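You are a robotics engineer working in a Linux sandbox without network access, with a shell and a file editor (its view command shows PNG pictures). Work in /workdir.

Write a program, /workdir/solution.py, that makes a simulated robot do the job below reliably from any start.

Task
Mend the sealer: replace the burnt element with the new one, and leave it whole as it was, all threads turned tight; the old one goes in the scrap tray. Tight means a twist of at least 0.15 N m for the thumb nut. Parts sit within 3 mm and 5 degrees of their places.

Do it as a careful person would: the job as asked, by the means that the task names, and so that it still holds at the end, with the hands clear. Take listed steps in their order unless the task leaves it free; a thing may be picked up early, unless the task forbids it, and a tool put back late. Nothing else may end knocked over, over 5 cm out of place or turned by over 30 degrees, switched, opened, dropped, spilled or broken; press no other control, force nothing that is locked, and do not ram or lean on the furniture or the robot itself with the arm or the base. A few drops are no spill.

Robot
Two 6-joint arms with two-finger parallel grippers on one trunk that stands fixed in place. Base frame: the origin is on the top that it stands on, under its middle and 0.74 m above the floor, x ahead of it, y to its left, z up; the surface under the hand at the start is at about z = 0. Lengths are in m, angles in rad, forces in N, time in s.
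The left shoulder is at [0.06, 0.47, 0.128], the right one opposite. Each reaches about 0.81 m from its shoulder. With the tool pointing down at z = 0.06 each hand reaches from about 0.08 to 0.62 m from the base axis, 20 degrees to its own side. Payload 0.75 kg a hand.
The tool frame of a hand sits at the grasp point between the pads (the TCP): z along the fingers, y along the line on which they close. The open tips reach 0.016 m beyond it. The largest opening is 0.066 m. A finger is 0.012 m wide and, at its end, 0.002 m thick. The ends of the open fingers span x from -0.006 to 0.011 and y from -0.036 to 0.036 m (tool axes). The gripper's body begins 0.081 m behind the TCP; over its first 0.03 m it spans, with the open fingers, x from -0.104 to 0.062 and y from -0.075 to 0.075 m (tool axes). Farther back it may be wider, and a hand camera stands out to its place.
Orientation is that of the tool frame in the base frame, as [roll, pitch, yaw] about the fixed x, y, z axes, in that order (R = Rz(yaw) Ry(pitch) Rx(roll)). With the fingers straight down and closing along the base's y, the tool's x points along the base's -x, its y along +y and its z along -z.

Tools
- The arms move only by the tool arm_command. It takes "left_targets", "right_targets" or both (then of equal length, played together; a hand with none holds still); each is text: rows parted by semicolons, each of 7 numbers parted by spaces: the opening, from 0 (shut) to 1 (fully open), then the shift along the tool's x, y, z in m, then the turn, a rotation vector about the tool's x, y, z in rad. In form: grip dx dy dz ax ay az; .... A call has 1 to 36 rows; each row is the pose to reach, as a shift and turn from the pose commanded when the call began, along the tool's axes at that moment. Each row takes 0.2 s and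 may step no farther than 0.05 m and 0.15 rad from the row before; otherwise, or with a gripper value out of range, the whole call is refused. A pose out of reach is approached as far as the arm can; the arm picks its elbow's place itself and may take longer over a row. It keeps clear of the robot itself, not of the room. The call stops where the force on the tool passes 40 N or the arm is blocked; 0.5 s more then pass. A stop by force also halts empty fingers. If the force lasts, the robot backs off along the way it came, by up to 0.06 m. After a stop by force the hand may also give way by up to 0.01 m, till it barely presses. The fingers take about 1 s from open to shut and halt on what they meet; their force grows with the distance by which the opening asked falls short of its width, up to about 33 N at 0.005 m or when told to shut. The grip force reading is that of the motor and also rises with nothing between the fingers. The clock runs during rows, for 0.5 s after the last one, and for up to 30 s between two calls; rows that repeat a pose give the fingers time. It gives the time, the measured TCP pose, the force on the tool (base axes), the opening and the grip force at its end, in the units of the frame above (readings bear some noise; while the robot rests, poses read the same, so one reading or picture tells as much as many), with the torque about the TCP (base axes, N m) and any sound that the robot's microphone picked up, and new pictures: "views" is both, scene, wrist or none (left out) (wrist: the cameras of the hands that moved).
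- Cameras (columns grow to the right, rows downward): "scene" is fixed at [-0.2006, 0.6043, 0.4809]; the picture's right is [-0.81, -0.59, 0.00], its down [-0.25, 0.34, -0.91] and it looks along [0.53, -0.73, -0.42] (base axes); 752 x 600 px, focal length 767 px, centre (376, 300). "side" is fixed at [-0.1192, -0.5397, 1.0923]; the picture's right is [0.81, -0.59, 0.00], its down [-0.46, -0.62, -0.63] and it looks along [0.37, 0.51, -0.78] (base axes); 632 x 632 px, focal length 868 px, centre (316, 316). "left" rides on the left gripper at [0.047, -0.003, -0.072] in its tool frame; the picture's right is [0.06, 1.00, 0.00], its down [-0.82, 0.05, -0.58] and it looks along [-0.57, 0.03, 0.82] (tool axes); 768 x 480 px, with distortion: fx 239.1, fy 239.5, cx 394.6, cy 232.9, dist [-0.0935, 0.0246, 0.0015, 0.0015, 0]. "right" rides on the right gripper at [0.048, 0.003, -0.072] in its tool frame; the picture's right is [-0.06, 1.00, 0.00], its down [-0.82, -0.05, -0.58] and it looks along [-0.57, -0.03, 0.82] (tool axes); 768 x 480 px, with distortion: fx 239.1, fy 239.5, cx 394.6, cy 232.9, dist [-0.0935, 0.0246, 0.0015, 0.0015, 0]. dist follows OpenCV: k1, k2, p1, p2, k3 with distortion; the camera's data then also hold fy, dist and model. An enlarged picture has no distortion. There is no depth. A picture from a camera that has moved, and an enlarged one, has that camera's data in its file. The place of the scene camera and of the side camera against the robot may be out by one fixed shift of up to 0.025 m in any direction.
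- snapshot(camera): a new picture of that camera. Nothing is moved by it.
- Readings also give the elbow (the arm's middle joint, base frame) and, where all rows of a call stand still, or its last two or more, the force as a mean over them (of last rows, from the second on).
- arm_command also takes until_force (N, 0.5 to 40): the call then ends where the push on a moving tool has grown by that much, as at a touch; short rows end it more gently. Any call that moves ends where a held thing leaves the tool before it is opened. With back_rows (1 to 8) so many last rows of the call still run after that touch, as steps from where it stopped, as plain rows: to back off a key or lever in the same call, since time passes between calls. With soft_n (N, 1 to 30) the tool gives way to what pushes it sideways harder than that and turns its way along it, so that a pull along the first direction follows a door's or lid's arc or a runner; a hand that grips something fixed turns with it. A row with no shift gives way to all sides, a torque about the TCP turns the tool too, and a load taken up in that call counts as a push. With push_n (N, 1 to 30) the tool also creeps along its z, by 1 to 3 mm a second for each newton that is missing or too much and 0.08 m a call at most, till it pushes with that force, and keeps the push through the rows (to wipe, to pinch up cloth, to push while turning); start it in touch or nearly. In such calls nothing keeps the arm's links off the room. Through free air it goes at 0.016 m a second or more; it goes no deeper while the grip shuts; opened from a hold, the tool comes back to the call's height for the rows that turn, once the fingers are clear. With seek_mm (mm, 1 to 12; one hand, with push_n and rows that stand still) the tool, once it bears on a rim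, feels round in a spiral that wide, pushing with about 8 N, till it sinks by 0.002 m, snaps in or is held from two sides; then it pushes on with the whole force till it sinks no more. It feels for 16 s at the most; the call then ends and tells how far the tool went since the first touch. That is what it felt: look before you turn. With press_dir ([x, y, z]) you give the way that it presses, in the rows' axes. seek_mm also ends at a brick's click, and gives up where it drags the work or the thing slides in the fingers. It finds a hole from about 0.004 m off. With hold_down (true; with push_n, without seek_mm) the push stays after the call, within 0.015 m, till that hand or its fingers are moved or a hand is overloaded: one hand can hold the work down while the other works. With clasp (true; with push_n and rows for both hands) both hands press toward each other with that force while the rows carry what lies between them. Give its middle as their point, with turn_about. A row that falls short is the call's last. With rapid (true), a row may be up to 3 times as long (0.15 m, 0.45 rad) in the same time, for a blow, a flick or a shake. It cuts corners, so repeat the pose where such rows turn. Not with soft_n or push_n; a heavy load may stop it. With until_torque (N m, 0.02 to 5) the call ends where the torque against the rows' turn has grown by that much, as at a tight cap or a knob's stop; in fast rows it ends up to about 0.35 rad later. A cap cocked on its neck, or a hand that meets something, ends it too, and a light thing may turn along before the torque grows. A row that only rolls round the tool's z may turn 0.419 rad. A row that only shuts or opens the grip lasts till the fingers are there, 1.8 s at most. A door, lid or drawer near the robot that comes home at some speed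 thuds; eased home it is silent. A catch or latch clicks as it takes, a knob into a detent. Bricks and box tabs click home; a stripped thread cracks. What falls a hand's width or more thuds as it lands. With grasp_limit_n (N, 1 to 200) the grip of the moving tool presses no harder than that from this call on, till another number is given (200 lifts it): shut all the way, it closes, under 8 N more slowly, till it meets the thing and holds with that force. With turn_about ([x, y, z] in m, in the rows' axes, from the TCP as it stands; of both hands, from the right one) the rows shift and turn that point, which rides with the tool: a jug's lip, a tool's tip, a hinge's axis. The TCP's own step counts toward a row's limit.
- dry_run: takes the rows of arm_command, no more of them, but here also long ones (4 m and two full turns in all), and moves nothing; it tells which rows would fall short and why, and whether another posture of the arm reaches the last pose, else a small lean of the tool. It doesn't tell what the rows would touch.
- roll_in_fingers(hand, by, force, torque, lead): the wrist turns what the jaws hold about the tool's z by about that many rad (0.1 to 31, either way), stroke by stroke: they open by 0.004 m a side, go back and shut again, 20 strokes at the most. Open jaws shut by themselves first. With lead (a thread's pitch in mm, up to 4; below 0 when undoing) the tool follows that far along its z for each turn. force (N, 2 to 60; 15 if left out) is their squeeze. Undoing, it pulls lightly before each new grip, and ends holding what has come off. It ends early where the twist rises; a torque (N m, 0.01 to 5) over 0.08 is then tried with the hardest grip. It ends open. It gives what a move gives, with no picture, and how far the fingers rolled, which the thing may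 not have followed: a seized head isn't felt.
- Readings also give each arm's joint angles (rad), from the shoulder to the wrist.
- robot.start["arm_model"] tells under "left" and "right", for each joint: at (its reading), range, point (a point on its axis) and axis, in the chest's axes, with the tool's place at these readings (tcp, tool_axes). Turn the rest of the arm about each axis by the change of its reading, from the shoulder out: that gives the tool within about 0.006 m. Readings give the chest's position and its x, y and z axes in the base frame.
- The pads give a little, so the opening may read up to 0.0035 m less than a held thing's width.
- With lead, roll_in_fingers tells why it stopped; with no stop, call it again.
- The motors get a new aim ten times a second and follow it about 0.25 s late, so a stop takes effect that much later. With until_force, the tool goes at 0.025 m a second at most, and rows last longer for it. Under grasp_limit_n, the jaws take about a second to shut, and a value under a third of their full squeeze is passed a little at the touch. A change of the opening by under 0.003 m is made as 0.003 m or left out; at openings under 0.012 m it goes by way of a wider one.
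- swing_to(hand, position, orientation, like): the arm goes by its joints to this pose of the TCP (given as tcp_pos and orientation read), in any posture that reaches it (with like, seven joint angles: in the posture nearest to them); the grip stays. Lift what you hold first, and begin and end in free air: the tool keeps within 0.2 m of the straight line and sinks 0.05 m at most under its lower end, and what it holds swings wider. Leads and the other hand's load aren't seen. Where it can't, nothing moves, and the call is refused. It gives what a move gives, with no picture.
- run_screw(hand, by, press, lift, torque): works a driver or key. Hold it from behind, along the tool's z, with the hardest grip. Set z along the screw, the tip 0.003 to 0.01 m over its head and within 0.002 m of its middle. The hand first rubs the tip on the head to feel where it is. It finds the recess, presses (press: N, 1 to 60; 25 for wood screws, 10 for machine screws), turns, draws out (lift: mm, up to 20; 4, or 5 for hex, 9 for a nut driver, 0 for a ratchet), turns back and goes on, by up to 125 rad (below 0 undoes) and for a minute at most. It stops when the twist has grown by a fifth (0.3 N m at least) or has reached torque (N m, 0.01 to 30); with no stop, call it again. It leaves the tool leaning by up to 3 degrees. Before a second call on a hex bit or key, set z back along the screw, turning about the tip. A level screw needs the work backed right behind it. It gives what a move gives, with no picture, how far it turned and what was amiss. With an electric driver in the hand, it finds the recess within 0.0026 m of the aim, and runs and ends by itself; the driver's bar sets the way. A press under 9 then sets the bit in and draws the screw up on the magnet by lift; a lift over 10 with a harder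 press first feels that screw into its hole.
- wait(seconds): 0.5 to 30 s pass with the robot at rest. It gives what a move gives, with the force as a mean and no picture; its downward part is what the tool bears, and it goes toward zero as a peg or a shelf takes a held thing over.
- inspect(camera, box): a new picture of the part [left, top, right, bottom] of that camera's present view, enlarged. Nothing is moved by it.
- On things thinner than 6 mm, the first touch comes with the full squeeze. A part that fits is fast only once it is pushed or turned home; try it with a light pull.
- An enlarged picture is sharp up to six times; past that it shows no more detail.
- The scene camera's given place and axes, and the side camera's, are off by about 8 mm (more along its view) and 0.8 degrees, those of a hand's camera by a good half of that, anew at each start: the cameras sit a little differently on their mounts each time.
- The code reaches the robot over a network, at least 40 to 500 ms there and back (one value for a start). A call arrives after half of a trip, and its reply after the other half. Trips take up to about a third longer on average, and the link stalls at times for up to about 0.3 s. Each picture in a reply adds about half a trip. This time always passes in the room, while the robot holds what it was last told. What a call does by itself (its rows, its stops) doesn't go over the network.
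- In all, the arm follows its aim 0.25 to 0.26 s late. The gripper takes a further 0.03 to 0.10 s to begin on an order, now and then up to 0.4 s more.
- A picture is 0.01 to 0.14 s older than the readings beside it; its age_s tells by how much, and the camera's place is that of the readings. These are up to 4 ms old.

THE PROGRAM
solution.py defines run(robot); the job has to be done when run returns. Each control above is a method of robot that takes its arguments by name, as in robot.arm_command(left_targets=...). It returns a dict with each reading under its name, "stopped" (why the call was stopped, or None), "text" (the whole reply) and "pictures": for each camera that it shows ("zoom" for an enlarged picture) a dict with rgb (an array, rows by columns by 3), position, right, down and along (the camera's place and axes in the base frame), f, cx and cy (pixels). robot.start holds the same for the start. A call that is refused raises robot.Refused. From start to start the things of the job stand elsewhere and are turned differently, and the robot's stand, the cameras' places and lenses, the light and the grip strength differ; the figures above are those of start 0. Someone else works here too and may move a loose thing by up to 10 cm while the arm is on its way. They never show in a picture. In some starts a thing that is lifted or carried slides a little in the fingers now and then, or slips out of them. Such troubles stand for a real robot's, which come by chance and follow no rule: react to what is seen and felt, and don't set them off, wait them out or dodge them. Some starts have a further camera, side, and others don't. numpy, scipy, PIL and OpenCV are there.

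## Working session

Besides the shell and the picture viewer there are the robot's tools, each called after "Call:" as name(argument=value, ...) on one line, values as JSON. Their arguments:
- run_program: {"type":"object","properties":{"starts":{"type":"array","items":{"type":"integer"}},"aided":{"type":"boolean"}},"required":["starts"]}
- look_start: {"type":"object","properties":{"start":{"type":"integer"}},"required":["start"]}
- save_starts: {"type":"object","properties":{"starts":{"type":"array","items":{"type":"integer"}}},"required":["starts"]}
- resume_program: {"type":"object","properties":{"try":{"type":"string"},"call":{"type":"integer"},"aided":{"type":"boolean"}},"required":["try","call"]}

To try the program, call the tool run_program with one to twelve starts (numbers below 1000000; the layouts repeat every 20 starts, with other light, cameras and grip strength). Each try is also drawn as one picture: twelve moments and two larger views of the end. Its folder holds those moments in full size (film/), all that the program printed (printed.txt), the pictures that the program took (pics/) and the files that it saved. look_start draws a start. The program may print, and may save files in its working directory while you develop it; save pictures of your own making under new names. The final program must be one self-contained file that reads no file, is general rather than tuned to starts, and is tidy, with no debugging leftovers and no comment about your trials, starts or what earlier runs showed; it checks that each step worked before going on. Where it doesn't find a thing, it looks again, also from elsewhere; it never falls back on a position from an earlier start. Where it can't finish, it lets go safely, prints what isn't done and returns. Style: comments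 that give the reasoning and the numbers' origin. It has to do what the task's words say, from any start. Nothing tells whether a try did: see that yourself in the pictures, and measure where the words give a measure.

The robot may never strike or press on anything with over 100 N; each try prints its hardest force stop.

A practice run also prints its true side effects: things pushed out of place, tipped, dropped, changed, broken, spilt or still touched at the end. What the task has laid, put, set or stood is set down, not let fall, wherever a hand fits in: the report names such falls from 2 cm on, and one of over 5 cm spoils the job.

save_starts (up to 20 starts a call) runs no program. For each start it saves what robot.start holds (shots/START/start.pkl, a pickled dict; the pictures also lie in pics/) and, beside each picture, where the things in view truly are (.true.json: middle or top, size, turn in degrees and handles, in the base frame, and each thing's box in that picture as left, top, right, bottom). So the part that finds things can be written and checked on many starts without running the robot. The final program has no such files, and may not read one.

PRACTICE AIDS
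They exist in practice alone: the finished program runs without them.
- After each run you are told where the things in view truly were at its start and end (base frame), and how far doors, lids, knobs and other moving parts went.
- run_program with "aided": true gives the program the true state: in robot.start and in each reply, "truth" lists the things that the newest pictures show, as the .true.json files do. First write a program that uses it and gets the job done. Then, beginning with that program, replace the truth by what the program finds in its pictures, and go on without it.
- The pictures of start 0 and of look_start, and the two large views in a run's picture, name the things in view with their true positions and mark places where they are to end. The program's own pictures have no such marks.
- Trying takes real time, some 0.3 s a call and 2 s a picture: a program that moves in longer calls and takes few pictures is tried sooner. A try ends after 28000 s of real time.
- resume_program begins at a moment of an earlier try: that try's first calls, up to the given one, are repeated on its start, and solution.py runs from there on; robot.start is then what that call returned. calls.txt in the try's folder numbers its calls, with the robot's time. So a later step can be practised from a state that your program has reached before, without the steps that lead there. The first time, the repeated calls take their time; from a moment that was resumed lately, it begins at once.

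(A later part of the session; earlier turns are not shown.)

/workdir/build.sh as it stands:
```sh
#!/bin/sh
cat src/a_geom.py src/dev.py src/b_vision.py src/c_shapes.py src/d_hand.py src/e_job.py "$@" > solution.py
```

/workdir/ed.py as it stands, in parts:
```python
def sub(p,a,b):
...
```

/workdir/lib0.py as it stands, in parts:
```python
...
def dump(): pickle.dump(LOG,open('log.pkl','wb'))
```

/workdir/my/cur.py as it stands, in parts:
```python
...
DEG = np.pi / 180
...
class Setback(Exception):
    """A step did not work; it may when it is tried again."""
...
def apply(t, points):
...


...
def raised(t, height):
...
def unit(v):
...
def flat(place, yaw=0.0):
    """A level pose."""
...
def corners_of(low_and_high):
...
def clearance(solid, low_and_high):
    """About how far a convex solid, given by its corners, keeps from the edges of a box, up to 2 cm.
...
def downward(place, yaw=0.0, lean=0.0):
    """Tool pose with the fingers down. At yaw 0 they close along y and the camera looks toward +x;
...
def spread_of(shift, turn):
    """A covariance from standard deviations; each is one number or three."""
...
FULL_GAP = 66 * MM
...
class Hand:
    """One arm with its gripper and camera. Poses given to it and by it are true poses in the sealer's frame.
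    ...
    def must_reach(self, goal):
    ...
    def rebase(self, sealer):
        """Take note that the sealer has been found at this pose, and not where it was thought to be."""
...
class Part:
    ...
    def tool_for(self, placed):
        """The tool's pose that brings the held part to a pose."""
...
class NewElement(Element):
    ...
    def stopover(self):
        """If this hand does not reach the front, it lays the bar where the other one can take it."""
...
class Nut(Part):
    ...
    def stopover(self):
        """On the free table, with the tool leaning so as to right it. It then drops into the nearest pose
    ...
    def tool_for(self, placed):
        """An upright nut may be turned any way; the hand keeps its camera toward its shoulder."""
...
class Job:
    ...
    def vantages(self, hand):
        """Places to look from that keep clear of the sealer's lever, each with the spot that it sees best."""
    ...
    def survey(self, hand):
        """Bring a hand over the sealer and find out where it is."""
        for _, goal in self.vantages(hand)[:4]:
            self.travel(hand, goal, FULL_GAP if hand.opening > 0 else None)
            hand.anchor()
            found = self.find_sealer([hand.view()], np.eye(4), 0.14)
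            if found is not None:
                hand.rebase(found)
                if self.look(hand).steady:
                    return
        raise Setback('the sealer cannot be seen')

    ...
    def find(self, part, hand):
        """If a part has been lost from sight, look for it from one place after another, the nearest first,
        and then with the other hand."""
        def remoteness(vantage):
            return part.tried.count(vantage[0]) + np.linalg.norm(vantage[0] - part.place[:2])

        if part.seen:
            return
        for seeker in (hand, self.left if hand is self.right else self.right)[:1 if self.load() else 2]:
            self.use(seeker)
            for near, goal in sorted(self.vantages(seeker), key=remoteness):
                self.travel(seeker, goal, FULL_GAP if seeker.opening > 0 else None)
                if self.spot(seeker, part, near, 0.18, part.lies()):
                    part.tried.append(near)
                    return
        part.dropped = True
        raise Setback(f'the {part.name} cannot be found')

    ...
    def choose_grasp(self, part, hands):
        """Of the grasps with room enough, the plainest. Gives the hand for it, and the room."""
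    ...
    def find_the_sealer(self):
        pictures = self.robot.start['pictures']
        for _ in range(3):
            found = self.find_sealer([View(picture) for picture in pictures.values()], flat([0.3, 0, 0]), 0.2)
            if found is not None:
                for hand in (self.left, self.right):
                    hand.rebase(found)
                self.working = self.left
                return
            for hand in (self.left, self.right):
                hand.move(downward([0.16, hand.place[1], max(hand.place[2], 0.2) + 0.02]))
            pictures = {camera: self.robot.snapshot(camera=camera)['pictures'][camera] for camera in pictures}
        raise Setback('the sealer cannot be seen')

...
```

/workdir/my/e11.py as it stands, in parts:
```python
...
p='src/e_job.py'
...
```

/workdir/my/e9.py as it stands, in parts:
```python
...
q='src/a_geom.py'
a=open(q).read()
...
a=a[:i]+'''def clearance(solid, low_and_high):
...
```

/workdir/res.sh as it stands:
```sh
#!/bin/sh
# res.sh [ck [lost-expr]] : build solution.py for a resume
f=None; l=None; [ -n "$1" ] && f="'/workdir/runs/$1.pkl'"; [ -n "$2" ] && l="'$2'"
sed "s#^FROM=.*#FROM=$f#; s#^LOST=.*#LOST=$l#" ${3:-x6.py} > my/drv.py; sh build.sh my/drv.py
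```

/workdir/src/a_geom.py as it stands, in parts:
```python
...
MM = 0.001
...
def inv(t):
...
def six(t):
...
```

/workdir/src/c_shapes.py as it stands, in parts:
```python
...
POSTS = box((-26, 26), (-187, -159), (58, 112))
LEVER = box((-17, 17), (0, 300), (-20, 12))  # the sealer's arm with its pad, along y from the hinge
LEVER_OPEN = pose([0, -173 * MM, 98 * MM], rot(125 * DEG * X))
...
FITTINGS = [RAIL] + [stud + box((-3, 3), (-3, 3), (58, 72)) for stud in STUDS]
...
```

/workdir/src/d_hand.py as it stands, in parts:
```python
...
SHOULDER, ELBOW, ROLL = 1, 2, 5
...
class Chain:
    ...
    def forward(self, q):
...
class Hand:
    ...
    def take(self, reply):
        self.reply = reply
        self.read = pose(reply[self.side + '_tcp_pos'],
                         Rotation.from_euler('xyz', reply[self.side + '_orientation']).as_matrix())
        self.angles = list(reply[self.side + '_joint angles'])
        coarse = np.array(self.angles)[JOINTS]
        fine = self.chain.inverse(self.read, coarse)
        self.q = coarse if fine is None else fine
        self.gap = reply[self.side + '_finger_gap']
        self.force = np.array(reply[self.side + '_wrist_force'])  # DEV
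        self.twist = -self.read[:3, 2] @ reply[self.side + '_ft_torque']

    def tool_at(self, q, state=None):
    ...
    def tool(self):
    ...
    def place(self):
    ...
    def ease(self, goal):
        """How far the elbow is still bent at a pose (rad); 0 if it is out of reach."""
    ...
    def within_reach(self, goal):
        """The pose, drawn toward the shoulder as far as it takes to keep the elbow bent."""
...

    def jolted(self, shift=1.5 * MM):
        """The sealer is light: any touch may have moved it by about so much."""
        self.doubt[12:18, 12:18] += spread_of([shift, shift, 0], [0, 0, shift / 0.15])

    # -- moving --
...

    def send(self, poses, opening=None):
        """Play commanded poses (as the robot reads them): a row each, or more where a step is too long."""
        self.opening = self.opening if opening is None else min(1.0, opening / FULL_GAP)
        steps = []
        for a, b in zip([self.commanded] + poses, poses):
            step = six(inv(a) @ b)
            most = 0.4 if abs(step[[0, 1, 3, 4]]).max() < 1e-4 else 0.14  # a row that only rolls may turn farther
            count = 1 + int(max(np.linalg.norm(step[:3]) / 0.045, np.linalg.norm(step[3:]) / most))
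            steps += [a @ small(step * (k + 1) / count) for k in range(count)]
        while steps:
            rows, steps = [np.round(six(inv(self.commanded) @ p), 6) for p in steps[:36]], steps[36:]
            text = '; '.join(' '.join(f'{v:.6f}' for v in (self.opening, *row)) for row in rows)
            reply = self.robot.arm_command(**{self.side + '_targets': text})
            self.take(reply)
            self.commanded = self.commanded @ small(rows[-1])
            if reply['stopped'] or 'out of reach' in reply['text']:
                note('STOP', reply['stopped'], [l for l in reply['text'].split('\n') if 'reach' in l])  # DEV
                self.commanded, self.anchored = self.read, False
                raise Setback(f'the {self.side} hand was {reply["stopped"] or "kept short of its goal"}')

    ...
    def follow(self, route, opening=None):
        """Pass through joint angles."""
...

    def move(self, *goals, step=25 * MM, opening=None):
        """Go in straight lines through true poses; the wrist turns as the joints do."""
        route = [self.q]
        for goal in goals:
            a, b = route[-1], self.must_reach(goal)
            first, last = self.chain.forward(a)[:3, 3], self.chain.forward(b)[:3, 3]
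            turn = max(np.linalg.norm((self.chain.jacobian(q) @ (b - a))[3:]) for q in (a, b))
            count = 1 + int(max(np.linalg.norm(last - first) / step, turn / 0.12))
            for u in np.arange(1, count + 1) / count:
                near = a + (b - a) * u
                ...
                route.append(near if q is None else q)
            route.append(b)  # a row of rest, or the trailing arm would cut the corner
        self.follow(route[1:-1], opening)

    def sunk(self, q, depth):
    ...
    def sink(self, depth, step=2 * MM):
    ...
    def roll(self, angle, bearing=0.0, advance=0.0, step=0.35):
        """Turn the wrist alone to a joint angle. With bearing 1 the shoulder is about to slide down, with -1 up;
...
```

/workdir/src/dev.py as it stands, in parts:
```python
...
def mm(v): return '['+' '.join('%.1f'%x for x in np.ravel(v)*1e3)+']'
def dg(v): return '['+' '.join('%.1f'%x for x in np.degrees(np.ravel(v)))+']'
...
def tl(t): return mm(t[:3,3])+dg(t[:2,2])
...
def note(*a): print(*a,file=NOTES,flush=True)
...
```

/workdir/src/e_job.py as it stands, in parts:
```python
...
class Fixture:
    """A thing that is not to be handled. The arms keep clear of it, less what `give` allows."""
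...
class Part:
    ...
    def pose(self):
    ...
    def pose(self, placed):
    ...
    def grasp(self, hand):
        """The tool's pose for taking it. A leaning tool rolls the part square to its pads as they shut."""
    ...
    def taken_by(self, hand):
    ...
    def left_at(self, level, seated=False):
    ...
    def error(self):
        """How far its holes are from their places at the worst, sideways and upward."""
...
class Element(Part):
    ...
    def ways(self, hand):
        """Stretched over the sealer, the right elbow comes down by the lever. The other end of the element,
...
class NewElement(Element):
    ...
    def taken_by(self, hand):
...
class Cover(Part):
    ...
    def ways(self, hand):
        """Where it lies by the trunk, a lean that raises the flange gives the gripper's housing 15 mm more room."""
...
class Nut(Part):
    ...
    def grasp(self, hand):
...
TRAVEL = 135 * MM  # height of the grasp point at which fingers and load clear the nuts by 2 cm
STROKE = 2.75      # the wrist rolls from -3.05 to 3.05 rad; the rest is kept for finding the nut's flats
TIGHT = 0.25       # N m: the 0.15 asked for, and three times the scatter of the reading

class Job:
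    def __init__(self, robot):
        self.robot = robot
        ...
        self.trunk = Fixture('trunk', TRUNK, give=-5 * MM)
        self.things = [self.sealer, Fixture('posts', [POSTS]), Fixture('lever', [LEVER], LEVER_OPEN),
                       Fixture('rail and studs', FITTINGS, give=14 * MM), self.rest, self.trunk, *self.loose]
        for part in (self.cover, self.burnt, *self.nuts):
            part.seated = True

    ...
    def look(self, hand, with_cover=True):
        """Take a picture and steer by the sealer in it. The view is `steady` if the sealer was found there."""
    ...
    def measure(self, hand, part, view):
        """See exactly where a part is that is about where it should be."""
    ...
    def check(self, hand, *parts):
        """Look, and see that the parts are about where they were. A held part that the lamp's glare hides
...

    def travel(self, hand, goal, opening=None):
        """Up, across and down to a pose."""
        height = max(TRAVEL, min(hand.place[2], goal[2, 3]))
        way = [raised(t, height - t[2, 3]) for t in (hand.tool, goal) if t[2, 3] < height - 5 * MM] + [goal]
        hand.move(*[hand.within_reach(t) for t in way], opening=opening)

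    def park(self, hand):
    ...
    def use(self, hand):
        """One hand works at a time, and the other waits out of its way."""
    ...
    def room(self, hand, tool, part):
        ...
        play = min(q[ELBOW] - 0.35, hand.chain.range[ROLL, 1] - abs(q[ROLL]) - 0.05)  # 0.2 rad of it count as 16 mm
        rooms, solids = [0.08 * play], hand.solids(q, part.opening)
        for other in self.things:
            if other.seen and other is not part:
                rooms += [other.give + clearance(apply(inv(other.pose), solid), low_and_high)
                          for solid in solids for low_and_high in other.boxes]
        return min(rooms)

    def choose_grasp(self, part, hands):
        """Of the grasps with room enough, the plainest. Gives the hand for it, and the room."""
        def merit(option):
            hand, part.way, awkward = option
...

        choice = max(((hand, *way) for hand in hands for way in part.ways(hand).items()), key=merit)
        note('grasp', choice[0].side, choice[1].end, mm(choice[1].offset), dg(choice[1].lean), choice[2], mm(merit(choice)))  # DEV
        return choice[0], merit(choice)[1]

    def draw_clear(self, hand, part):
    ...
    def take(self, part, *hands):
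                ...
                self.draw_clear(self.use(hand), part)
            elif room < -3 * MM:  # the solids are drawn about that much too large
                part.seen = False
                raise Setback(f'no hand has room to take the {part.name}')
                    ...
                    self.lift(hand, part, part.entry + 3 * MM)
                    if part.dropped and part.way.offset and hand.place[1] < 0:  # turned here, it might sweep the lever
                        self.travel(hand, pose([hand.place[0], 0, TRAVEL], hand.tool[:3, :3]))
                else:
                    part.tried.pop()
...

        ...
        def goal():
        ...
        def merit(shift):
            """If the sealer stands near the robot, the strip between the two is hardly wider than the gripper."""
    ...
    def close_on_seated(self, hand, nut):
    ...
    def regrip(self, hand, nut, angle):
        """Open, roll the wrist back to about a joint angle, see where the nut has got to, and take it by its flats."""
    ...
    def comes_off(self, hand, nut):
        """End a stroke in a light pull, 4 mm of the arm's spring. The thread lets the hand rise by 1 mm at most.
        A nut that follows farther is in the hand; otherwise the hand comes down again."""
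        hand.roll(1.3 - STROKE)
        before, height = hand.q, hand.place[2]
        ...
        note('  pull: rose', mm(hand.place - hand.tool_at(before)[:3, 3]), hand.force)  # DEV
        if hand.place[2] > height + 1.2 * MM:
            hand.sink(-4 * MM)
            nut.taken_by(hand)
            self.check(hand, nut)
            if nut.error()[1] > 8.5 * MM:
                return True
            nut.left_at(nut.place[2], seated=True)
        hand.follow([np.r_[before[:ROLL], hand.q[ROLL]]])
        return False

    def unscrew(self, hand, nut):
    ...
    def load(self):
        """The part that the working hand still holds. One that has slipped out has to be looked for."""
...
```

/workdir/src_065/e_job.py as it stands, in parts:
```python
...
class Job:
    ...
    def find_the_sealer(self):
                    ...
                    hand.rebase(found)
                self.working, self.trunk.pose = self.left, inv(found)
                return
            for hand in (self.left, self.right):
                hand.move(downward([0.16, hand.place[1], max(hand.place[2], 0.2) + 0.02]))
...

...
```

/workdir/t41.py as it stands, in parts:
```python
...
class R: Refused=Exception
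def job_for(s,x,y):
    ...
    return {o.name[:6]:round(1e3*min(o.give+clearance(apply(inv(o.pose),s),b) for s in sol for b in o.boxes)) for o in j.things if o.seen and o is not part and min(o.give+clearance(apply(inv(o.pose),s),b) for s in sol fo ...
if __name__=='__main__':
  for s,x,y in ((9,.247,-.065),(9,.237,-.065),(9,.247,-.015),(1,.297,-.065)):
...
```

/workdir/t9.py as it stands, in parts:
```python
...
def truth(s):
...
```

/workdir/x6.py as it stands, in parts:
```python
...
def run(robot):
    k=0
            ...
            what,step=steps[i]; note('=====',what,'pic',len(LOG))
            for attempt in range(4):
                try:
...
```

View /workdir/runs/073_start529/film.png

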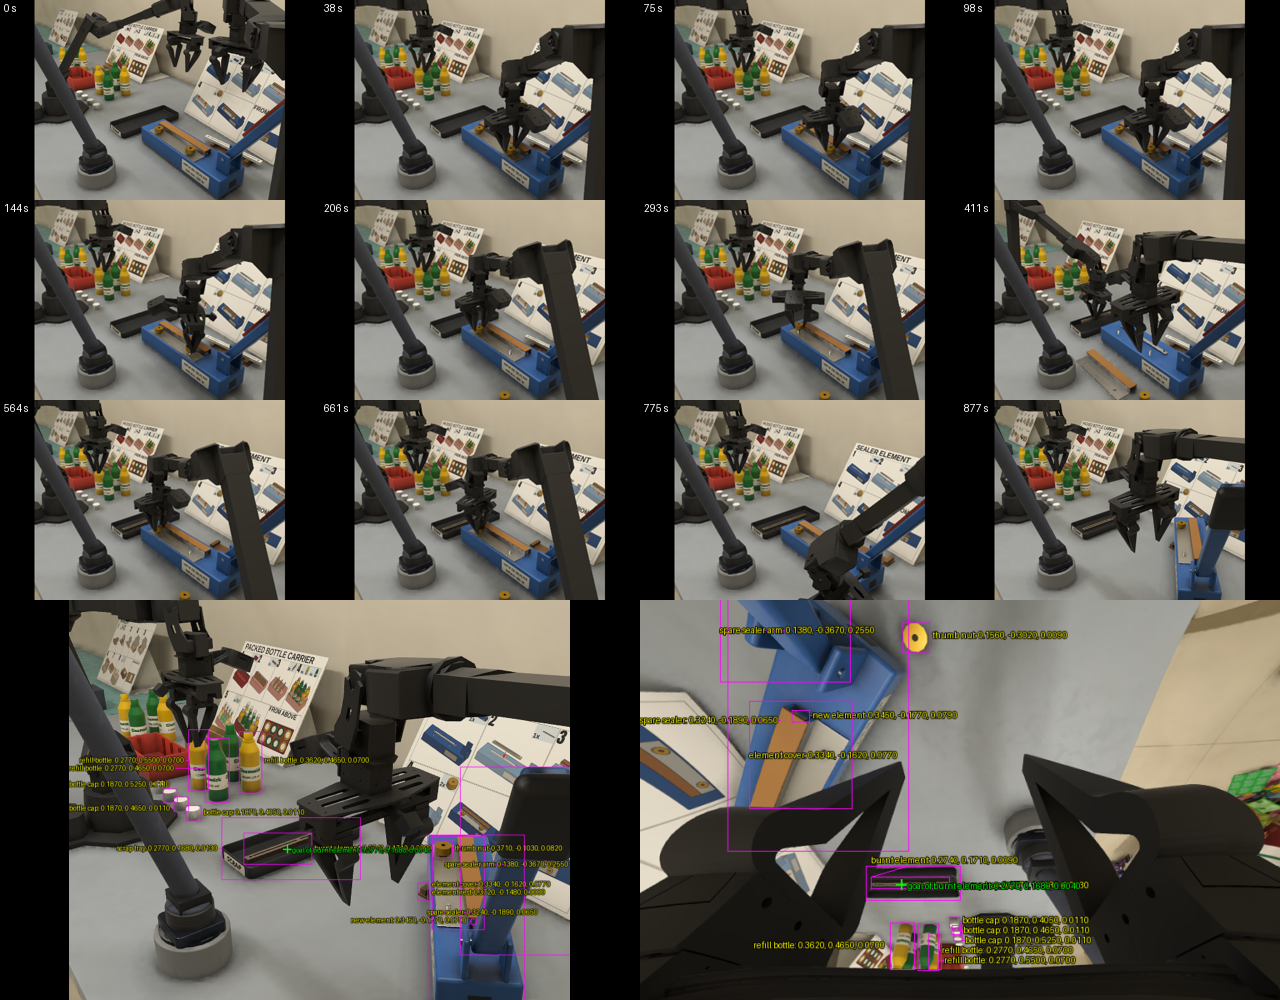

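```bash
cd /workdir && cat ed.py && rm -rf src_083 && cp -r src src_083 && cat > my/e12.py <<'E'
from ed import sub
H,J='src/d_hand.py','src/e_job.py'
sub(H,"""        self.force = np.array(reply[self.side + '_wrist_force'])  # DEV
""","""        self.force = np.array(reply[self.side + '_wrist_force'])
""")
sub(H,'''    def jolted(self, shift=1.5 * MM):
        """The sealer is light: any touch may have moved it by about so much."""
        self.doubt[12:18, 12:18] += spread_of([shift, shift, 0], [0, 0, shift / 0.15])
''','''    def jolted(self, shift=1.5 * MM, rise=0.0):
        """The sealer is light: any touch may have moved it by about so much."""
        self.doubt[12:18, 12:18] += spread_of([shift, shift, rise], np.array([rise, rise, shift]) / 0.15)
''')
sub(H,'''    def send(self, poses, opening=None):
''','''    def targets(self, rows):
        text = '; '.join(' '.join(f'{v:.6f}' for v in (self.opening, *row)) for row in rows)
        return {self.side + '_targets': text}

    def gets_through(self, route):
        """Whether the arm can pass through joint angles without meeting the robot itself. Nothing moves."""
        rows = [np.zeros(6)]
        for index in np.linspace(0, len(route) - 1, 30).astype(int):
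            row = six(inv(self.commanded) @ self.chain.forward(route[index]))
            if row[3:] @ rows[-1][3:] < -np.pi:  # past half a turn, a dry run would take the long way round
                row[3:] -= 2 * np.pi * unit(row[3:])
            rows.append(row)
        return 'would fall short' not in self.robot.dry_run(**self.targets(rows[1:]))['text']

    def send(self, poses, opening=None):
''')
sub(H,'''            text = '; '.join(' '.join(f'{v:.6f}' for v in (self.opening, *row)) for row in rows)
            reply = self.robot.arm_command(**{self.side + '_targets': text})
''','''            reply = self.robot.arm_command(**self.targets(rows))
''')
sub(H,'''    def move(self, *goals, step=25 * MM, opening=None):
        """Go in straight lines through true poses; the wrist turns as the joints do."""
''','''    def route(self, goals, step=25 * MM):
        """The joint angles along straight lines through true poses; the wrist turns as the joints do."""
''')
sub(H,'''        self.follow(route[1:-1], opening)
''','''        return route[1:-1]

    def move(self, *goals, step=25 * MM):
        self.follow(self.route(goals, step))
''')
sub(J,'''    def travel(self, hand, goal, opening=None):
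        """Up, across and down to a pose."""
        height = max(TRAVEL, min(hand.place[2], goal[2, 3]))
        way = [raised(t, height - t[2, 3]) for t in (hand.tool, goal) if t[2, 3] < height - 5 * MM] + [goal]
        hand.move(*[hand.within_reach(t) for t in way], opening=opening)
''','''    def room_at(self, hand, q, gap, things):
        """How far the arm and its load keep from things, at these joint angles."""
        solids = hand.solids(q, gap) + [apply(hand.tool_at(q) @ part.held, corners_of(low_and_high))
                                        for part in self.loose if part.hand is hand for low_and_high in part.boxes]
        return min(thing.give + clearance(apply(inv(thing.pose), solid), low_and_high)
                   for thing in things if thing.seen for solid in solids for low_and_high in thing.boxes)

    def route_to(self, hand, goal, gap):
        """Up, across and down to a pose. Where that passes too near the tall things, the hand goes round by the free
        table and turns there. Gives the route, and the room along it."""
        def shifted(tool, x, y):
            return pose([x, y, tool[2, 3]], tool[:3, :3])

        height = max(TRAVEL, min(hand.place[2], goal[2, 3]))
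        first, last = (raised(tool, max(0, height - tool[2, 3])) for tool in (hand.tool, goal))
        up, down = [first] * int(hand.place[2] < height - 5 * MM), [last] * int(goal[2, 3] < height - 5 * MM) + [goal]
        detours = [[shifted(first, x, y), shifted(last, x, y)] for x, y in TURNING_PLACES]
        detours += [[shifted(first, a[0, 3], first[1, 3]), a, b, shifted(last, b[0, 3], last[1, 3])] for a, b in detours]
        best = None, -1
        for detour in [[]] + detours:
            goals = [hand.within_reach(tool) for tool in up + detour + down]
            if all(hand.ease(tool) for tool in goals):
                route = hand.route(goals)
                rooms = [self.room_at(hand, q, gap, self.tall) for q in route]
                if min(rooms) > best[1] + 1 * MM:
                    best = route, min(rooms)
                    if detour: note('  DETOUR', [tl(t) for t in detour], mm(min(rooms)))  # DEV
                if best[1] > min(8 * MM, rooms[0], rooms[-1]) - 1 * MM:
                    break
        return best

    def travel(self, hand, goal, opening=None):
        gap = opening or hand.gap
        route, room = self.route_to(hand, goal, gap)
        if room < 5 * MM: note('  TIGHT ROUTE', mm(room), tl(hand.tool), tl(goal))  # DEV
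        if room < min(0, self.room_at(hand, hand.q, gap, self.tall)) - OVERSIZE:
            raise Setback(f'the {hand.side} hand has no clear way to where it has to go')
        hand.follow(route, opening)
''')
sub(J,'''        rooms, solids = [0.08 * play], hand.solids(q, part.opening)
        for other in self.things:
            if other.seen and other is not part:
                rooms += [other.give + clearance(apply(inv(other.pose), solid), low_and_high)
                          for solid in solids for low_and_high in other.boxes]
        return min(rooms)
''','''        others = [thing for thing in self.things if thing is not part]
        return min(0.08 * play, self.room_at(hand, q, part.opening, others, loaded=False))
''')
sub(J,'''    def room_at(self, hand, q, gap, things):
        """How far the arm and its load keep from things, at these joint angles."""
        solids = hand.solids(q, gap) + [apply(hand.tool_at(q) @ part.held, corners_of(low_and_high))
                                        for part in self.loose if part.hand is hand for low_and_high in part.boxes]
''','''    def room_at(self, hand, q, gap, things, loaded=True):
        """How far the arm, with its load or without, keeps from things at these joint angles."""
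        solids = hand.solids(q, gap)
        for part in self.loose:
            if loaded and part.hand is hand:
                solids += [apply(hand.tool_at(q) @ part.held, corners_of(low_and_high)) for low_and_high in part.boxes]
''')
sub(J,'''TIGHT = 0.25 ''','''OVERSIZE = 3 * MM  # by which the arm's solids are drawn too large
TURNING_PLACES = [(-0.15, -0.1), (-0.05, 0.04), (-0.2, -0.14)]  # between the lever and the trunk
TIGHT = 0.25 ''')
sub(J,'''        self.things = [self.sealer, Fixture('posts', [POSTS]), Fixture('lever', [LEVER], LEVER_OPEN),
                       Fixture('rail and studs', FITTINGS, give=14 * MM), self.rest, self.trunk, *self.loose]
''','''        self.tall = [Fixture('posts', [POSTS]), Fixture('lever', [LEVER], LEVER_OPEN), self.trunk]
        self.things = [self.sealer, Fixture('rail and studs', FITTINGS, give=14 * MM), self.rest,
                       *self.tall, *self.loose]
''')
sub(J,'''            elif room < -3 * MM:  # the solids are drawn about that much too large
''','''            elif room < -OVERSIZE:
''')
sub(J,'''                    if part.dropped and part.way.offset and hand.place[1] < 0:  # turned here, it might sweep the lever
                        self.travel(hand, pose([hand.place[0], 0, TRAVEL], hand.tool[:3, :3]))
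''','')
E
PYTHONPATH=. python my/e12.py; grep -n "opening=" src/*.py | grep -v "def "
```

```text
def sub(p,a,b):
    p='/workdir/'+p; s=open(p).read(); assert s.count(a)==1,(p,a,s.count(a)); open(p,'w').write(s.replace(a,b))
```

```bash
cd /workdir && cat > my/e13.py <<'E'
from ed import sub
H,J='src/d_hand.py','src/e_job.py'
sub(J,'''        """Of the grasps with room enough, the plainest. Gives the hand for it, and the room."""
''','''        """Of the grasps with room enough, the plainest that the arm can get to. Gives the hand for it, and the room."""
''')
sub(J,'''        choice = max(((hand, *way) for hand in hands for way in part.ways(hand).items()), key=merit)
        note('grasp', choice[0].side, choice[1].end, mm(choice[1].offset), dg(choice[1].lean), choice[2], mm(merit(choice)))  # DEV
        return choice[0], merit(choice)[1]
''','''        def open_to(hand):
            route, room = self.route_to(self.use(hand), part.grasp(hand), part.opening)
            return room > 0 and hand.gets_through(route)

        for choice in sorted(((hand, *way) for hand in hands for way in part.ways(hand).items()), key=merit)[::-1]:
            hand, room = choice[0], merit(choice)[1]
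            note('grasp', choice[0].side, choice[1].end, mm(choice[1].offset), dg(choice[1].lean), choice[2], mm(merit(choice)))  # DEV
            if room < 1 * MM or open_to(hand):
                return hand, room
        raise Setback(f'no hand can get to the {part.name}')
''')
sub(J,'''        """End a stroke in a light pull, 4 mm of the arm's spring. The thread lets the hand rise by 1 mm at most.
        A nut that follows farther is in the hand; otherwise the hand comes down again."""
''','''        """End a stroke in a light pull, 4 mm of the arm's spring. The thread lets the hand rise by 1 mm at most,
        unless the sealer's light front comes up too; that reads as 14 N, and a free nut as 2 to 8 N of friction.
        A nut that follows easily and is seen to part from the sealer is in the hand; otherwise the hand comes down."""
''')
sub(J,'''        if hand.place[2] > height + 1.2 * MM:
            hand.sink(-4 * MM)
            nut.taken_by(hand)
            self.check(hand, nut)
            if nut.error()[1] > 8.5 * MM:
                return True
            nut.left_at(nut.place[2], seated=True)
        hand.follow([np.r_[before[:ROLL], hand.q[ROLL]]])
        return False
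''','''        if hand.place[2] > height + 1.2 * MM and hand.force[2] > -11:
            hand.sink(-4 * MM)
            belief, lying = (hand.state, hand.doubt.copy()), nut.pose
            hand.jolted(rise=5 * MM)
            nut.taken_by(hand)
            self.check(hand, nut)
            free = nut.error()[1] > 8.5 * MM
            note('  over seat', mm(nut.error()[1]), hand.force)  # DEV
            hand.state, hand.doubt = belief
            if free:
                return True
            nut.left_at(lying[2, 3], seated=True)
            nut.pose = lying
        hand.follow([np.r_[before[:ROLL], hand.q[ROLL]]])
        return False
''')
E
PYTHONPATH=. python my/e13.py; grep -n "CHECKPOINT\|=====" runs/074_start634/notes.txt | head -12; grep -n "heights\|pull" runs/074_start634/notes.txt
cat > x16.py <<'E'

FROM=None
LOST=None
def run(robot):
    robot,(job,k)=load(FROM,robot); job.tall=[t for t in job.things if t.name in ('posts','lever','trunk')]
    hand,nut=job.right,job.nuts[1]
    try:
        job.close_on_seated(hand,nut)
        for n in range(3):
            hand.roll(-STROKE); job.regrip(hand,nut,STROKE)
        for pull in (4,8,12):
            hand.roll(1.3-STROKE)
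            before,height=hand.q,hand.place[2]
            hand.roll(-STROKE,-1,-pull*MM,.14); r1,f1=hand.place[2]-height,hand.force[2]
            hand.sink(-4*MM); r2,f2=hand.place[2]-height,hand.force[2]
            out=[]
            belief,lying=(hand.state,hand.doubt.copy()),nut.pose
            for rise in (0,3*MM,5*MM):
                hand.jolted(rise=rise); nut.taken_by(hand)
                v=job.look(hand); job.measure(hand,nut,v); out.append('%s %s'%(mm(nut.error()[1]),v.steady))
                hand.state,hand.doubt=belief[0],belief[1].copy()
            s=robot.truth['spare sealer']
            print('pull',pull,'was',mm(lying[2,3]-.079),'rose',mm([r1,r2]),f1,f2,out,s['tilt'],s['foot_top_z'],[t['foot_top_z'] for t in robot.nuts])
            nut.left_at(lying[2,3],seated=True); nut.pose=lying
            hand.follow([np.r_[before[:ROLL],hand.q[ROLL]]])
            job.regrip(hand,nut,STROKE)
    finally: dump()
E
./res.sh 074_start634/ck_4 "" x16.py
```

```text
1:===== find the sealer pic 0
3:CHECKPOINT 1 call 0
4:===== get the hands ready pic 0
15:CHECKPOINT 2 call 15
16:===== find the new element pic 2
19:CHECKPOINT 3 call 17
20:===== take off the thumb nut at the hinge pic 3
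94:CHECKPOINT 4 call 95
95:===== take off the thumb nut at the front pic 18
177:CHECKPOINT 5 call 183
178:===== take off the cover pic 33
198:CHECKPOINT 6 call 203
31:heights [-0.0]
37:heights [1.2]
44:heights [2.0]
50:heights [2.8]
57:heights [3.9]
64:heights [4.5]
70:heights [5.6]
73:  pull: rose [0.1 1.6 0.7] [  1.6   6.7 -16.9]
78:heights [6.3]
81:  pull: rose [0.2 0.5 2.4] [ 2.8  8.2 -3.8]
107:heights [-0.0]
113:heights [0.9]
119:heights [1.4]
125:heights [2.2]
132:heights [3.2]
142:heights [3.9]
149:heights [4.9]
161:heights [5.6]
164:  pull: rose [0.5 -0.5 4.2] [ 2.1  4.8 -3.5]
```

Call:
resume_program(try="074_start634", call=95, aided=true)

```text
start 634: the program ran to its end; ended at 296 s after 70 calls; force stops 0; side effects: sp nut0 is still touched; picture: runs/082_start634/film.png
truly, at the start (base frame, m): new element middle [0.387, -0.095, 0.021], turned -96.0 degrees; element cover middle [0.278, -0.015, 0.067], turned -90.0 degrees; thumb nut middle [0.263, 0.055, 0.07], turned -90.0 degrees; thumb nut middle [0.263, -0.085, 0.07], turned -90.0 degrees; burnt element middle [0.297, -0.015, 0.069], turned -90.0 degrees; scrap top [0.327, 0.225, 0.004], turned -90.0 degrees; spare sealer arm middle [0.297, -0.3, 0.25], turned to 125.0 degrees (shut 0.0, open 125.0); spare sealer middle [0.291, -0.04, 0.056], turned -90.0 degrees; scrap tray middle [0.327, 0.225, 0.013], turned -90.0 degrees; element rest middle [0.387, -0.095, 0.008], turned -96.0 degrees; leaflet middle [0.602, -0.028, 0.133], turned -99.0 degrees; bottle cap middle [0.237, 0.455, 0.011], turned 90.0 degrees; refill bottle middle [0.327, 0.515, 0.07], turned -168.0 degrees; refill bottle middle [0.412, 0.515, 0.07], turned -121.0 degrees; bottle cap middle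 [0.237, 0.515, 0.011], turned 90.0 degrees
truly, at the end (base frame, m): new element middle [0.387, -0.095, 0.021], turned -96.0 degrees; element cover middle [0.271, -0.018, 0.067], turned -88.0 degrees; thumb nut middle [0.252, 0.052, 0.075], turned 112.0 degrees; thumb nut middle [0.181, -0.156, 0.009], turned -109.0 degrees; burnt element middle [0.289, -0.016, 0.069], turned -87.0 degrees; scrap top [0.327, 0.225, 0.004], turned -90.0 degrees; spare sealer middle [0.284, -0.042, 0.056], turned -87.0 degrees; scrap tray middle [0.327, 0.225, 0.013], turned -90.0 degrees; element rest middle [0.387, -0.095, 0.008], turned -96.0 degrees; bottle cap middle [0.237, 0.455, 0.011], turned 90.0 degrees; refill bottle middle [0.327, 0.515, 0.07], turned -168.0 degrees; bottle cap middle [0.237, 0.515, 0.011], turned 90.0 degrees; refill bottle middle [0.412, 0.515, 0.07], turned -121.0 degrees; bottle cap middle [0.237, 0.575, 0.011], turned 90.0 degrees; leaflet middle [0.602, -0.028, 0.133], turned -99.0 degrees; refill bottle middle [0.327, 0.6, 0.07], turned 98.0 degrees
truly, parts that move: spare sealer arm turns from 0 (shut) to 125 (open) degrees: 125 at the start, 125 to 125 on the way, 125 at the end
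pull 4 was [3.6] rose [0.5 0.4] -16.8 -0.4 ['[2.6] True', '[2.7] True', '[3.0] True'] 0 [0.0, 0.112] [[0.064, 0.082], [0.0, 0.018]]
pull 8 was [4.0] rose [1.6 0.5] -11.7 -1.5 ['[2.2] True', '[2.8] True', '[2.8] True'] 0 [0.0, 0.112] [[0.065, 0.083], [0.0, 0.018]]
pull 12 was [4.9] rose [4.3 4.0] -13.3 -11.4 ['[8.5] True', '[3.7] True', '[3.8] True'] 1 [0.0, 0.116] [[0.068, 0.087], [0.0, 0.018]]
```

```bash
cd /workdir && cat > my/e14.py <<'E'
from ed import sub
J='src/e_job.py'
sub(J,'''            belief, lying = (hand.state, hand.doubt.copy()), nut.pose
''','''            belief = hand.state, hand.doubt.copy()
''')
sub(J,'''            nut.left_at(lying[2, 3], seated=True)
            nut.pose = lying
''','''            nut.hand, nut.seated = None, True
''')
sub(J,"that reads as 14 N,","that reads as 12 to 15 N,")
E
PYTHONPATH=. python my/e14.py; python final.py my/cur.py; cat > t48.py <<'E'
import sys,time
from t41 import *
from multiprocessing import Pool
def one(a):
    (sx,sy),x,y=a
    j=job_for(529,sx,sy); h=j.right; j.use=lambda hand:hand
    Hand.gets_through=lambda s,r:True
    for k in (j.left,j.right): k.q=k.must_reach(j.vantages(k)[0][1])
    n=j.nuts[0]; n.seated=False; n.pose=flat([x,y,.018]); n.level=.018
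    t=time.process_time()
    try: hand,room=j.choose_grasp(n,[j.right,j.left])
    except Setback: return 'none',0
    t=time.process_time()-t
    if room<-OVERSIZE: return 'room',t
    g=n.grasp(hand); r,r1=j.route_to(hand,g,n.opening); hand.q=hand.must_reach(g); n.taken_by(hand); hand.q=hand.must_reach(raised(g,.03))
    goal=raised(n.tool_for(n.stopover()),TRAVEL-.025) if n.toppled else raised(n.tool_for(raised(n.seat,n.entry)),.042)
    r,r2=j.route_to(hand,goal,.025)
    return '%s%+d%s%2.0f'%(hand.side[0].replace('r',''),n.way.end,{0:'|',30:'/',-35:'\\'}[round(n.way.lean/DEG)],1e3*min(room,r1,r2)),t
if __name__=='__main__':
  xs=np.arange(-.07,-.27,-.025); ys=np.arange(-.24,-.02,.025)
  for s in ((.247,-.065),(.297,-.065),(.297,-.015)):
    jobs=[(s,x,y) for y in ys for x in xs]
    with Pool() as p: R=p.map(one,jobs)
    print(s,'max time %.1f'%max(r[1] for r in R),np.round(xs,3))
    for i,y in enumerate(ys): print('%.3f'%y,' '.join('%-7s'%r[0] for r in R[i*len(xs):(i+1)*len(xs)]))
E
nproc; time python t48.py
```

```text
undefined set()
unused {'run'}
unused attrs set()
2038 lines; over 120: 1 max 121
2
(0.247, -0.065) max time 2.2 [-0.07  -0.095 -0.12  -0.145 -0.17  -0.195 -0.22  -0.245]
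-0.240 +4\ 0   -2/ 7   +1| 9   +0|10   +0|11   +0|15   +0|15   +0|15  
-0.215 +5\-0   -2/ 9   +4|15   +0|10   +0|15   +0|15   +0|15   +0|15  
-0.190 +4\ 0   +3\-2   +3|15   +0|15   +0|15   +0|15   +0|15   +0|15  
-0.165 -3/ 5   +3\-2   +3|15   +0|15   +0|15   +0|15   +0|15   +0|15  
-0.140 -3/ 5   +3| 5   +3|15   +0|15   +0|15   +0|15   +0|15   +0|15  
-0.115 -3/ 5   +3| 6   -1|15   +0|15   +0|15   +0|15   +0|15   +0| 8  
-0.090 -2/ 5   -2| 9   -1|15   +0|15   +1|15   -1|15   -2|15   -2|15  
-0.065 -2/ 5   -2|10   -1|15   -1|15   -1|15   +4|14   -2| 9   +6|15  
-0.040 -2/ 5   -2|10   -1|14   -3|15   -4|12   +1/15   +0/10   +1/11  
(0.297, -0.065) max time 3.1 [-0.07  -0.095 -0.12  -0.145 -0.17  -0.195 -0.22  -0.245]
-0.240 +4\15   -2/ 9   +1| 9   +0|10   +0|11   +0|15   +0|15   +0|15  
-0.215 +4\11   -2/10   +4|15   +0|10   +0|15   +0|15   +0|15   +0|15  
-0.190 +4\11   +3\10   +3|15   +0|15   +0|15   +0|15   +0|15   +0|15  
-0.165 -3/ 5   +3\ 9   +3|15   +0|15   +0|15   +0|15   +0|15   +0|15  
-0.140 -3/ 5   +3| 5   +3|15   +0|15   +0|15   +0|15   +0|15   +0|15  
-0.115 -3/ 5   +3| 6   -1|15   +0|15   +0|15   +0|15   +0|15   +0|15  
-0.090 -2/ 5   -2| 9   -1|15   +0|15   +0|15   +0|15   +1|15   -1|15  
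-0.065 -2/ 5   -2|10   -1|15   +0|15   +0|15   -1|15   -1|15   +4|14  
-0.040 -2/ 5   -2|10   -2|15   +0|15   +0|15   -3|15   -4|12   +1/15  
(0.297, -0.015) max time 2.3 [-0.07  -0.095 -0.12  -0.145 -0.17  -0.195 -0.22  -0.245]
-0.240 +4\ 9   -2/ 9   +1| 9   +0|10   +0|11   +0|15   +0|15   +0|15  
-0.215 +5\ 6   -2/10   +4|15   +0|10   +0|15   +0|15   +0|15   +0|15  
-0.190 +4\ 8   +3\ 3   +3|15   +0|15   +0|15   +0|15   +0|15   +0|15  
-0.165 -3/ 5   +3\ 3   +3|15   +0|15   +0|15   +0|15   +0|15   +0|15  
-0.140 -3/ 5   +3| 5   +3|15   +0|15   +0|15   +0|15   +1|11   -1|15  
-0.115 -3/ 5   +3| 6   -1|15   +0|15   +0|15   -1|15   -1|15   +4|14  
-0.090 -2/ 5   -2| 9   -1|15   +0|15   +0|15   -3|15   -4|12   +1/15  
-0.065 -2/ 5   -2|10   -1|15   +0|15   +0|15   -4|12   +2/13   -5\ 7  
-0.040 -2/ 5   -2|10   -2|15   +0|15   -3|15   +2/15   +3/ 8   -4\-3  
real	2m27.948s
user	4m42.393s
sys	0m0.906s
```

```bash
cd /workdir && awk 'length>120' my/cur.py; cat > my/e15.py <<'E'
from ed import sub
J='src/e_job.py'
sub(J,'''        detours += [[shifted(first, a[0, 3], first[1, 3]), a, b, shifted(last, b[0, 3], last[1, 3])] for a, b in detours]
''','''        detours += [[shifted(first, a[0, 3], first[1, 3]), a, b, shifted(last, b[0, 3], last[1, 3])]
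                    for a, b in detours]
''')
E
PYTHONPATH=. python my/e15.py; python final.py my/cur.py; sed -i 's/for attempt in range(4):/for attempt in range(6):/' x6.py; ./res.sh; grep -c . solution.py
```

```text
        detours += [[shifted(first, a[0, 3], first[1, 3]), a, b, shifted(last, b[0, 3], last[1, 3])] for a, b in detours]
undefined set()
unused {'run'}
unused attrs set()
2039 lines; over 120: 0 max 120
1882
```

Call:
run_program(starts=[529,557], aided=true)

```text
start 529: the program ran to its end; ended at 20 s after 17 calls; force stops 0; side effects: none; picture: runs/083_start529/film.png
truly, at the start (base frame, m): new element middle [0.372, -0.149, 0.021], turned -84.0 degrees; element cover middle [0.228, -0.065, 0.067], turned -90.0 degrees; thumb nut middle [0.213, 0.005, 0.07], turned -90.0 degrees; thumb nut middle [0.213, -0.135, 0.07], turned -90.0 degrees; burnt element middle [0.247, -0.065, 0.069], turned -90.0 degrees; scrap top [0.277, 0.175, 0.004], turned -90.0 degrees; spare sealer arm middle [0.247, -0.35, 0.25], turned to 125.0 degrees (shut 0.0, open 125.0); spare sealer middle [0.241, -0.09, 0.056], turned -90.0 degrees; leaflet middle [0.531, -0.06, 0.133], turned -94.0 degrees; scrap tray middle [0.277, 0.175, 0.013], turned -90.0 degrees; element rest middle [0.372, -0.149, 0.008], turned -84.0 degrees; refill bottle middle [0.362, 0.465, 0.07], turned -121.0 degrees; bottle cap middle [0.187, 0.405, 0.011], turned 90.0 degrees; refill bottle middle [0.277, 0.465, 0.07], turned -168.0 degrees
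truly, at the end (base frame, m): new element middle [0.372, -0.149, 0.021], turned -84.0 degrees; element cover middle [0.228, -0.065, 0.067], turned -90.0 degrees; thumb nut middle [0.213, 0.005, 0.07], turned -90.0 degrees; thumb nut middle [0.213, -0.135, 0.07], turned -90.0 degrees; burnt element middle [0.247, -0.065, 0.069], turned -90.0 degrees; scrap top [0.277, 0.175, 0.004], turned -90.0 degrees; spare sealer arm middle [0.247, -0.35, 0.25], turned to 125.0 degrees (shut 0.0, open 125.0); bottle cap middle [0.187, 0.405, 0.011], turned 90.0 degrees; spare sealer middle [0.241, -0.09, 0.056], turned -90.0 degrees; scrap tray middle [0.277, 0.175, 0.013], turned -90.0 degrees; element rest middle [0.372, -0.149, 0.008], turned -84.0 degrees; refill bottle middle [0.277, 0.465, 0.07], turned -168.0 degrees; bottle cap middle [0.187, 0.465, 0.011], turned 90.0 degrees; leaflet middle [0.531, -0.06, 0.133], turned -94.0 degrees; refill bottle middle [0.362, 0.465, 0.07], turned -121.0 degrees; bottle cap middle [0.187, 0.525, 0.011], turned 90.0 degrees
truly, parts that move: spare sealer arm turns from 0 (shut) to 125 (open) degrees: 125 at the start, 125 to 125 on the way, 125 at the end
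SETBACK get the hands ready : the right hand has no clear way to where it has to go call 4
SETBACK get the hands ready : the left hand has no clear way to where it has to go call 6
SETBACK get the hands ready : the left hand has no clear way to where it has to go call 8
SETBACK get the hands ready : the left hand has no clear way to where it has to go call 10
SETBACK get the hands ready : the left hand has no clear way to where it has to go call 12
SETBACK get the hands ready : the left hand has no clear way to where it has to go call 14
While stopping: the left hand has no clear way to where it has to go.
NOT DONE get the hands ready

start 557: the program ran to its end; ended at 19 s after 17 calls; force stops 0; side effects: none; picture: runs/083_start557/film.png
truly, at the start (base frame, m): new element middle [0.336, -0.011, 0.021], turned -86.0 degrees; element cover middle [0.228, -0.065, 0.067], turned -90.0 degrees; thumb nut middle [0.213, 0.005, 0.07], turned -90.0 degrees; thumb nut middle [0.213, -0.135, 0.07], turned -90.0 degrees; burnt element middle [0.247, -0.065, 0.069], turned -90.0 degrees; scrap top [0.277, 0.175, 0.004], turned -90.0 degrees; spare sealer arm middle [0.247, -0.35, 0.25], turned to 125.0 degrees (shut 0.0, open 125.0); scrap tray middle [0.277, 0.175, 0.013], turned -90.0 degrees; element rest middle [0.336, -0.011, 0.008], turned -86.0 degrees; spare sealer middle [0.241, -0.09, 0.056], turned -90.0 degrees; leaflet middle [0.528, -0.137, 0.133], turned -85.0 degrees; refill bottle middle [0.362, 0.465, 0.07], turned -121.0 degrees; bottle cap middle [0.187, 0.405, 0.011], turned 90.0 degrees; refill bottle middle [0.277, 0.465, 0.07], turned -168.0 degrees; bottle cap middle [0.187, 0.465, 0.011], turned 90.0 degrees
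truly, at the end (base frame, m): new element middle [0.336, -0.011, 0.021], turned -86.0 degrees; element cover middle [0.228, -0.065, 0.067], turned -90.0 degrees; thumb nut middle [0.213, 0.005, 0.07], turned -90.0 degrees; thumb nut middle [0.213, -0.135, 0.07], turned -90.0 degrees; burnt element middle [0.247, -0.065, 0.069], turned -90.0 degrees; scrap top [0.277, 0.175, 0.004], turned -90.0 degrees; spare sealer arm middle [0.247, -0.35, 0.25], turned to 125.0 degrees (shut 0.0, open 125.0); bottle cap middle [0.187, 0.405, 0.011], turned 90.0 degrees; spare sealer middle [0.241, -0.09, 0.056], turned -90.0 degrees; scrap tray middle [0.277, 0.175, 0.013], turned -90.0 degrees; refill bottle middle [0.277, 0.465, 0.07], turned -168.0 degrees; bottle cap middle [0.187, 0.465, 0.011], turned 90.0 degrees; leaflet middle [0.528, -0.137, 0.133], turned -85.0 degrees; element rest middle [0.336, -0.011, 0.008], turned -86.0 degrees; bottle cap middle [0.187, 0.525, 0.011], turned 90.0 degrees; refill bottle middle [0.362, 0.465, 0.07], turned -121.0 degrees
truly, parts that move: spare sealer arm turns from 0 (shut) to 125 (open) degrees: 125 at the start, 125 to 125 on the way, 125 at the end
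SETBACK get the hands ready : the right hand has no clear way to where it has to go call 4
SETBACK get the hands ready : the left hand has no clear way to where it has to go call 6
SETBACK get the hands ready : the left hand has no clear way to where it has to go call 8
SETBACK get the hands ready : the left hand has no clear way to where it has to go call 10
SETBACK get the hands ready : the left hand has no clear way to where it has to go call 12
SETBACK get the hands ready : the left hand has no clear way to where it has to go call 14
While stopping: the left hand has no clear way to where it has to go.
NOT DONE get the hands ready
```

```bash
cd /workdir && cat > my/e16.py <<'E'
from ed import sub
J='src/e_job.py'
sub(J,'''                self.working = self.left
                return
''','''                self.working, self.trunk.pose = self.left, inv(found)
                return
''')
sub(J,'''                hand.rebase(found)
                if self.look(hand).steady:
''','''                hand.rebase(found)
                self.trunk.pose = hand.base
                if self.look(hand).steady:
''')
E
PYTHONPATH=. python my/e16.py; python final.py my/cur.py; cat > t49.py <<'E'
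from t41 import *
for s,x,y in ((529,.247,-.065),(529,.232,-.05),(500,.297,-.015),(1,.297,-.065)):
    try: j=job_for(s,x,y)
    except FileNotFoundError: j=job_for(0,x,y)
    out=[]
    for h,yy in ((j.left,.25),(j.right,-.05)):
        goals=[downward([xx,yy,.2],yaw) for xx,yaw in ((-.14,0),(-.17,0),(-.14,h.facing))]+[g for _,g in j.vantages(h)]+[downward([-0.14, -0.16, 0.19], 90 * DEG) if h is j.right else downward([-0.1, 0.32, 0.22])]
        for g in goals:
            r,room=j.route_to(h,g,FULL_GAP); out.append('%.0f/%d'%(room*1e3,len(r))); h.q=r[-1]
        out.append('|')
    print(x,y,*out)
E
python t49.py; ./res.sh
```

```text
undefined set()
unused {'run'}
unused attrs set()
2040 lines; over 120: 0 max 120
0.247 -0.065 15/12 15/2 15/14 15/14 15/5 -15/14 -12/15 15/11 15/16 15/21 15/5 15/14 | 15/9 15/2 15/14 15/14 15/5 15/14 15/15 15/11 15/16 15/13 11/14 15/14 |
0.232 -0.05 15/12 15/2 15/14 15/14 15/5 -20/25 -18/15 15/11 15/16 15/21 15/5 15/14 | 15/10 10/2 3/14 15/14 15/5 8/14 4/15 14/11 15/16 15/13 8/29 12/27 |
0.297 -0.015 15/9 15/2 15/14 15/14 15/5 15/14 15/15 15/11 15/16 15/21 15/5 15/14 | 15/8 15/2 15/14 15/14 15/5 15/14 15/15 11/12 15/16 15/13 15/14 15/14 |
0.297 -0.065 15/8 15/2 15/14 15/14 15/5 15/14 15/15 15/11 15/16 15/21 15/5 15/14 | 15/7 15/2 15/14 15/14 15/5 15/14 15/15 15/11 15/16 15/13 15/14 15/14 |
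```

```bash
cd /workdir && cat > my/e17.py <<'E'
from ed import sub
J='src/e_job.py'
sub(J,'''            for near, goal in sorted(self.vantages(seeker), key=remoteness):
                self.travel(seeker, goal, FULL_GAP if seeker.opening > 0 else None)
''','''            for near, goal in sorted(self.vantages(seeker), key=remoteness):
                if self.route_to(seeker, goal, FULL_GAP)[1] < 0:
                    continue
                self.travel(seeker, goal, FULL_GAP if seeker.opening > 0 else None)
''')
E
PYTHONPATH=. python my/e17.py; python final.py my/cur.py; ./res.sh
```

```text
undefined set()
unused {'run'}
unused attrs set()
2042 lines; over 120: 0 max 120
```

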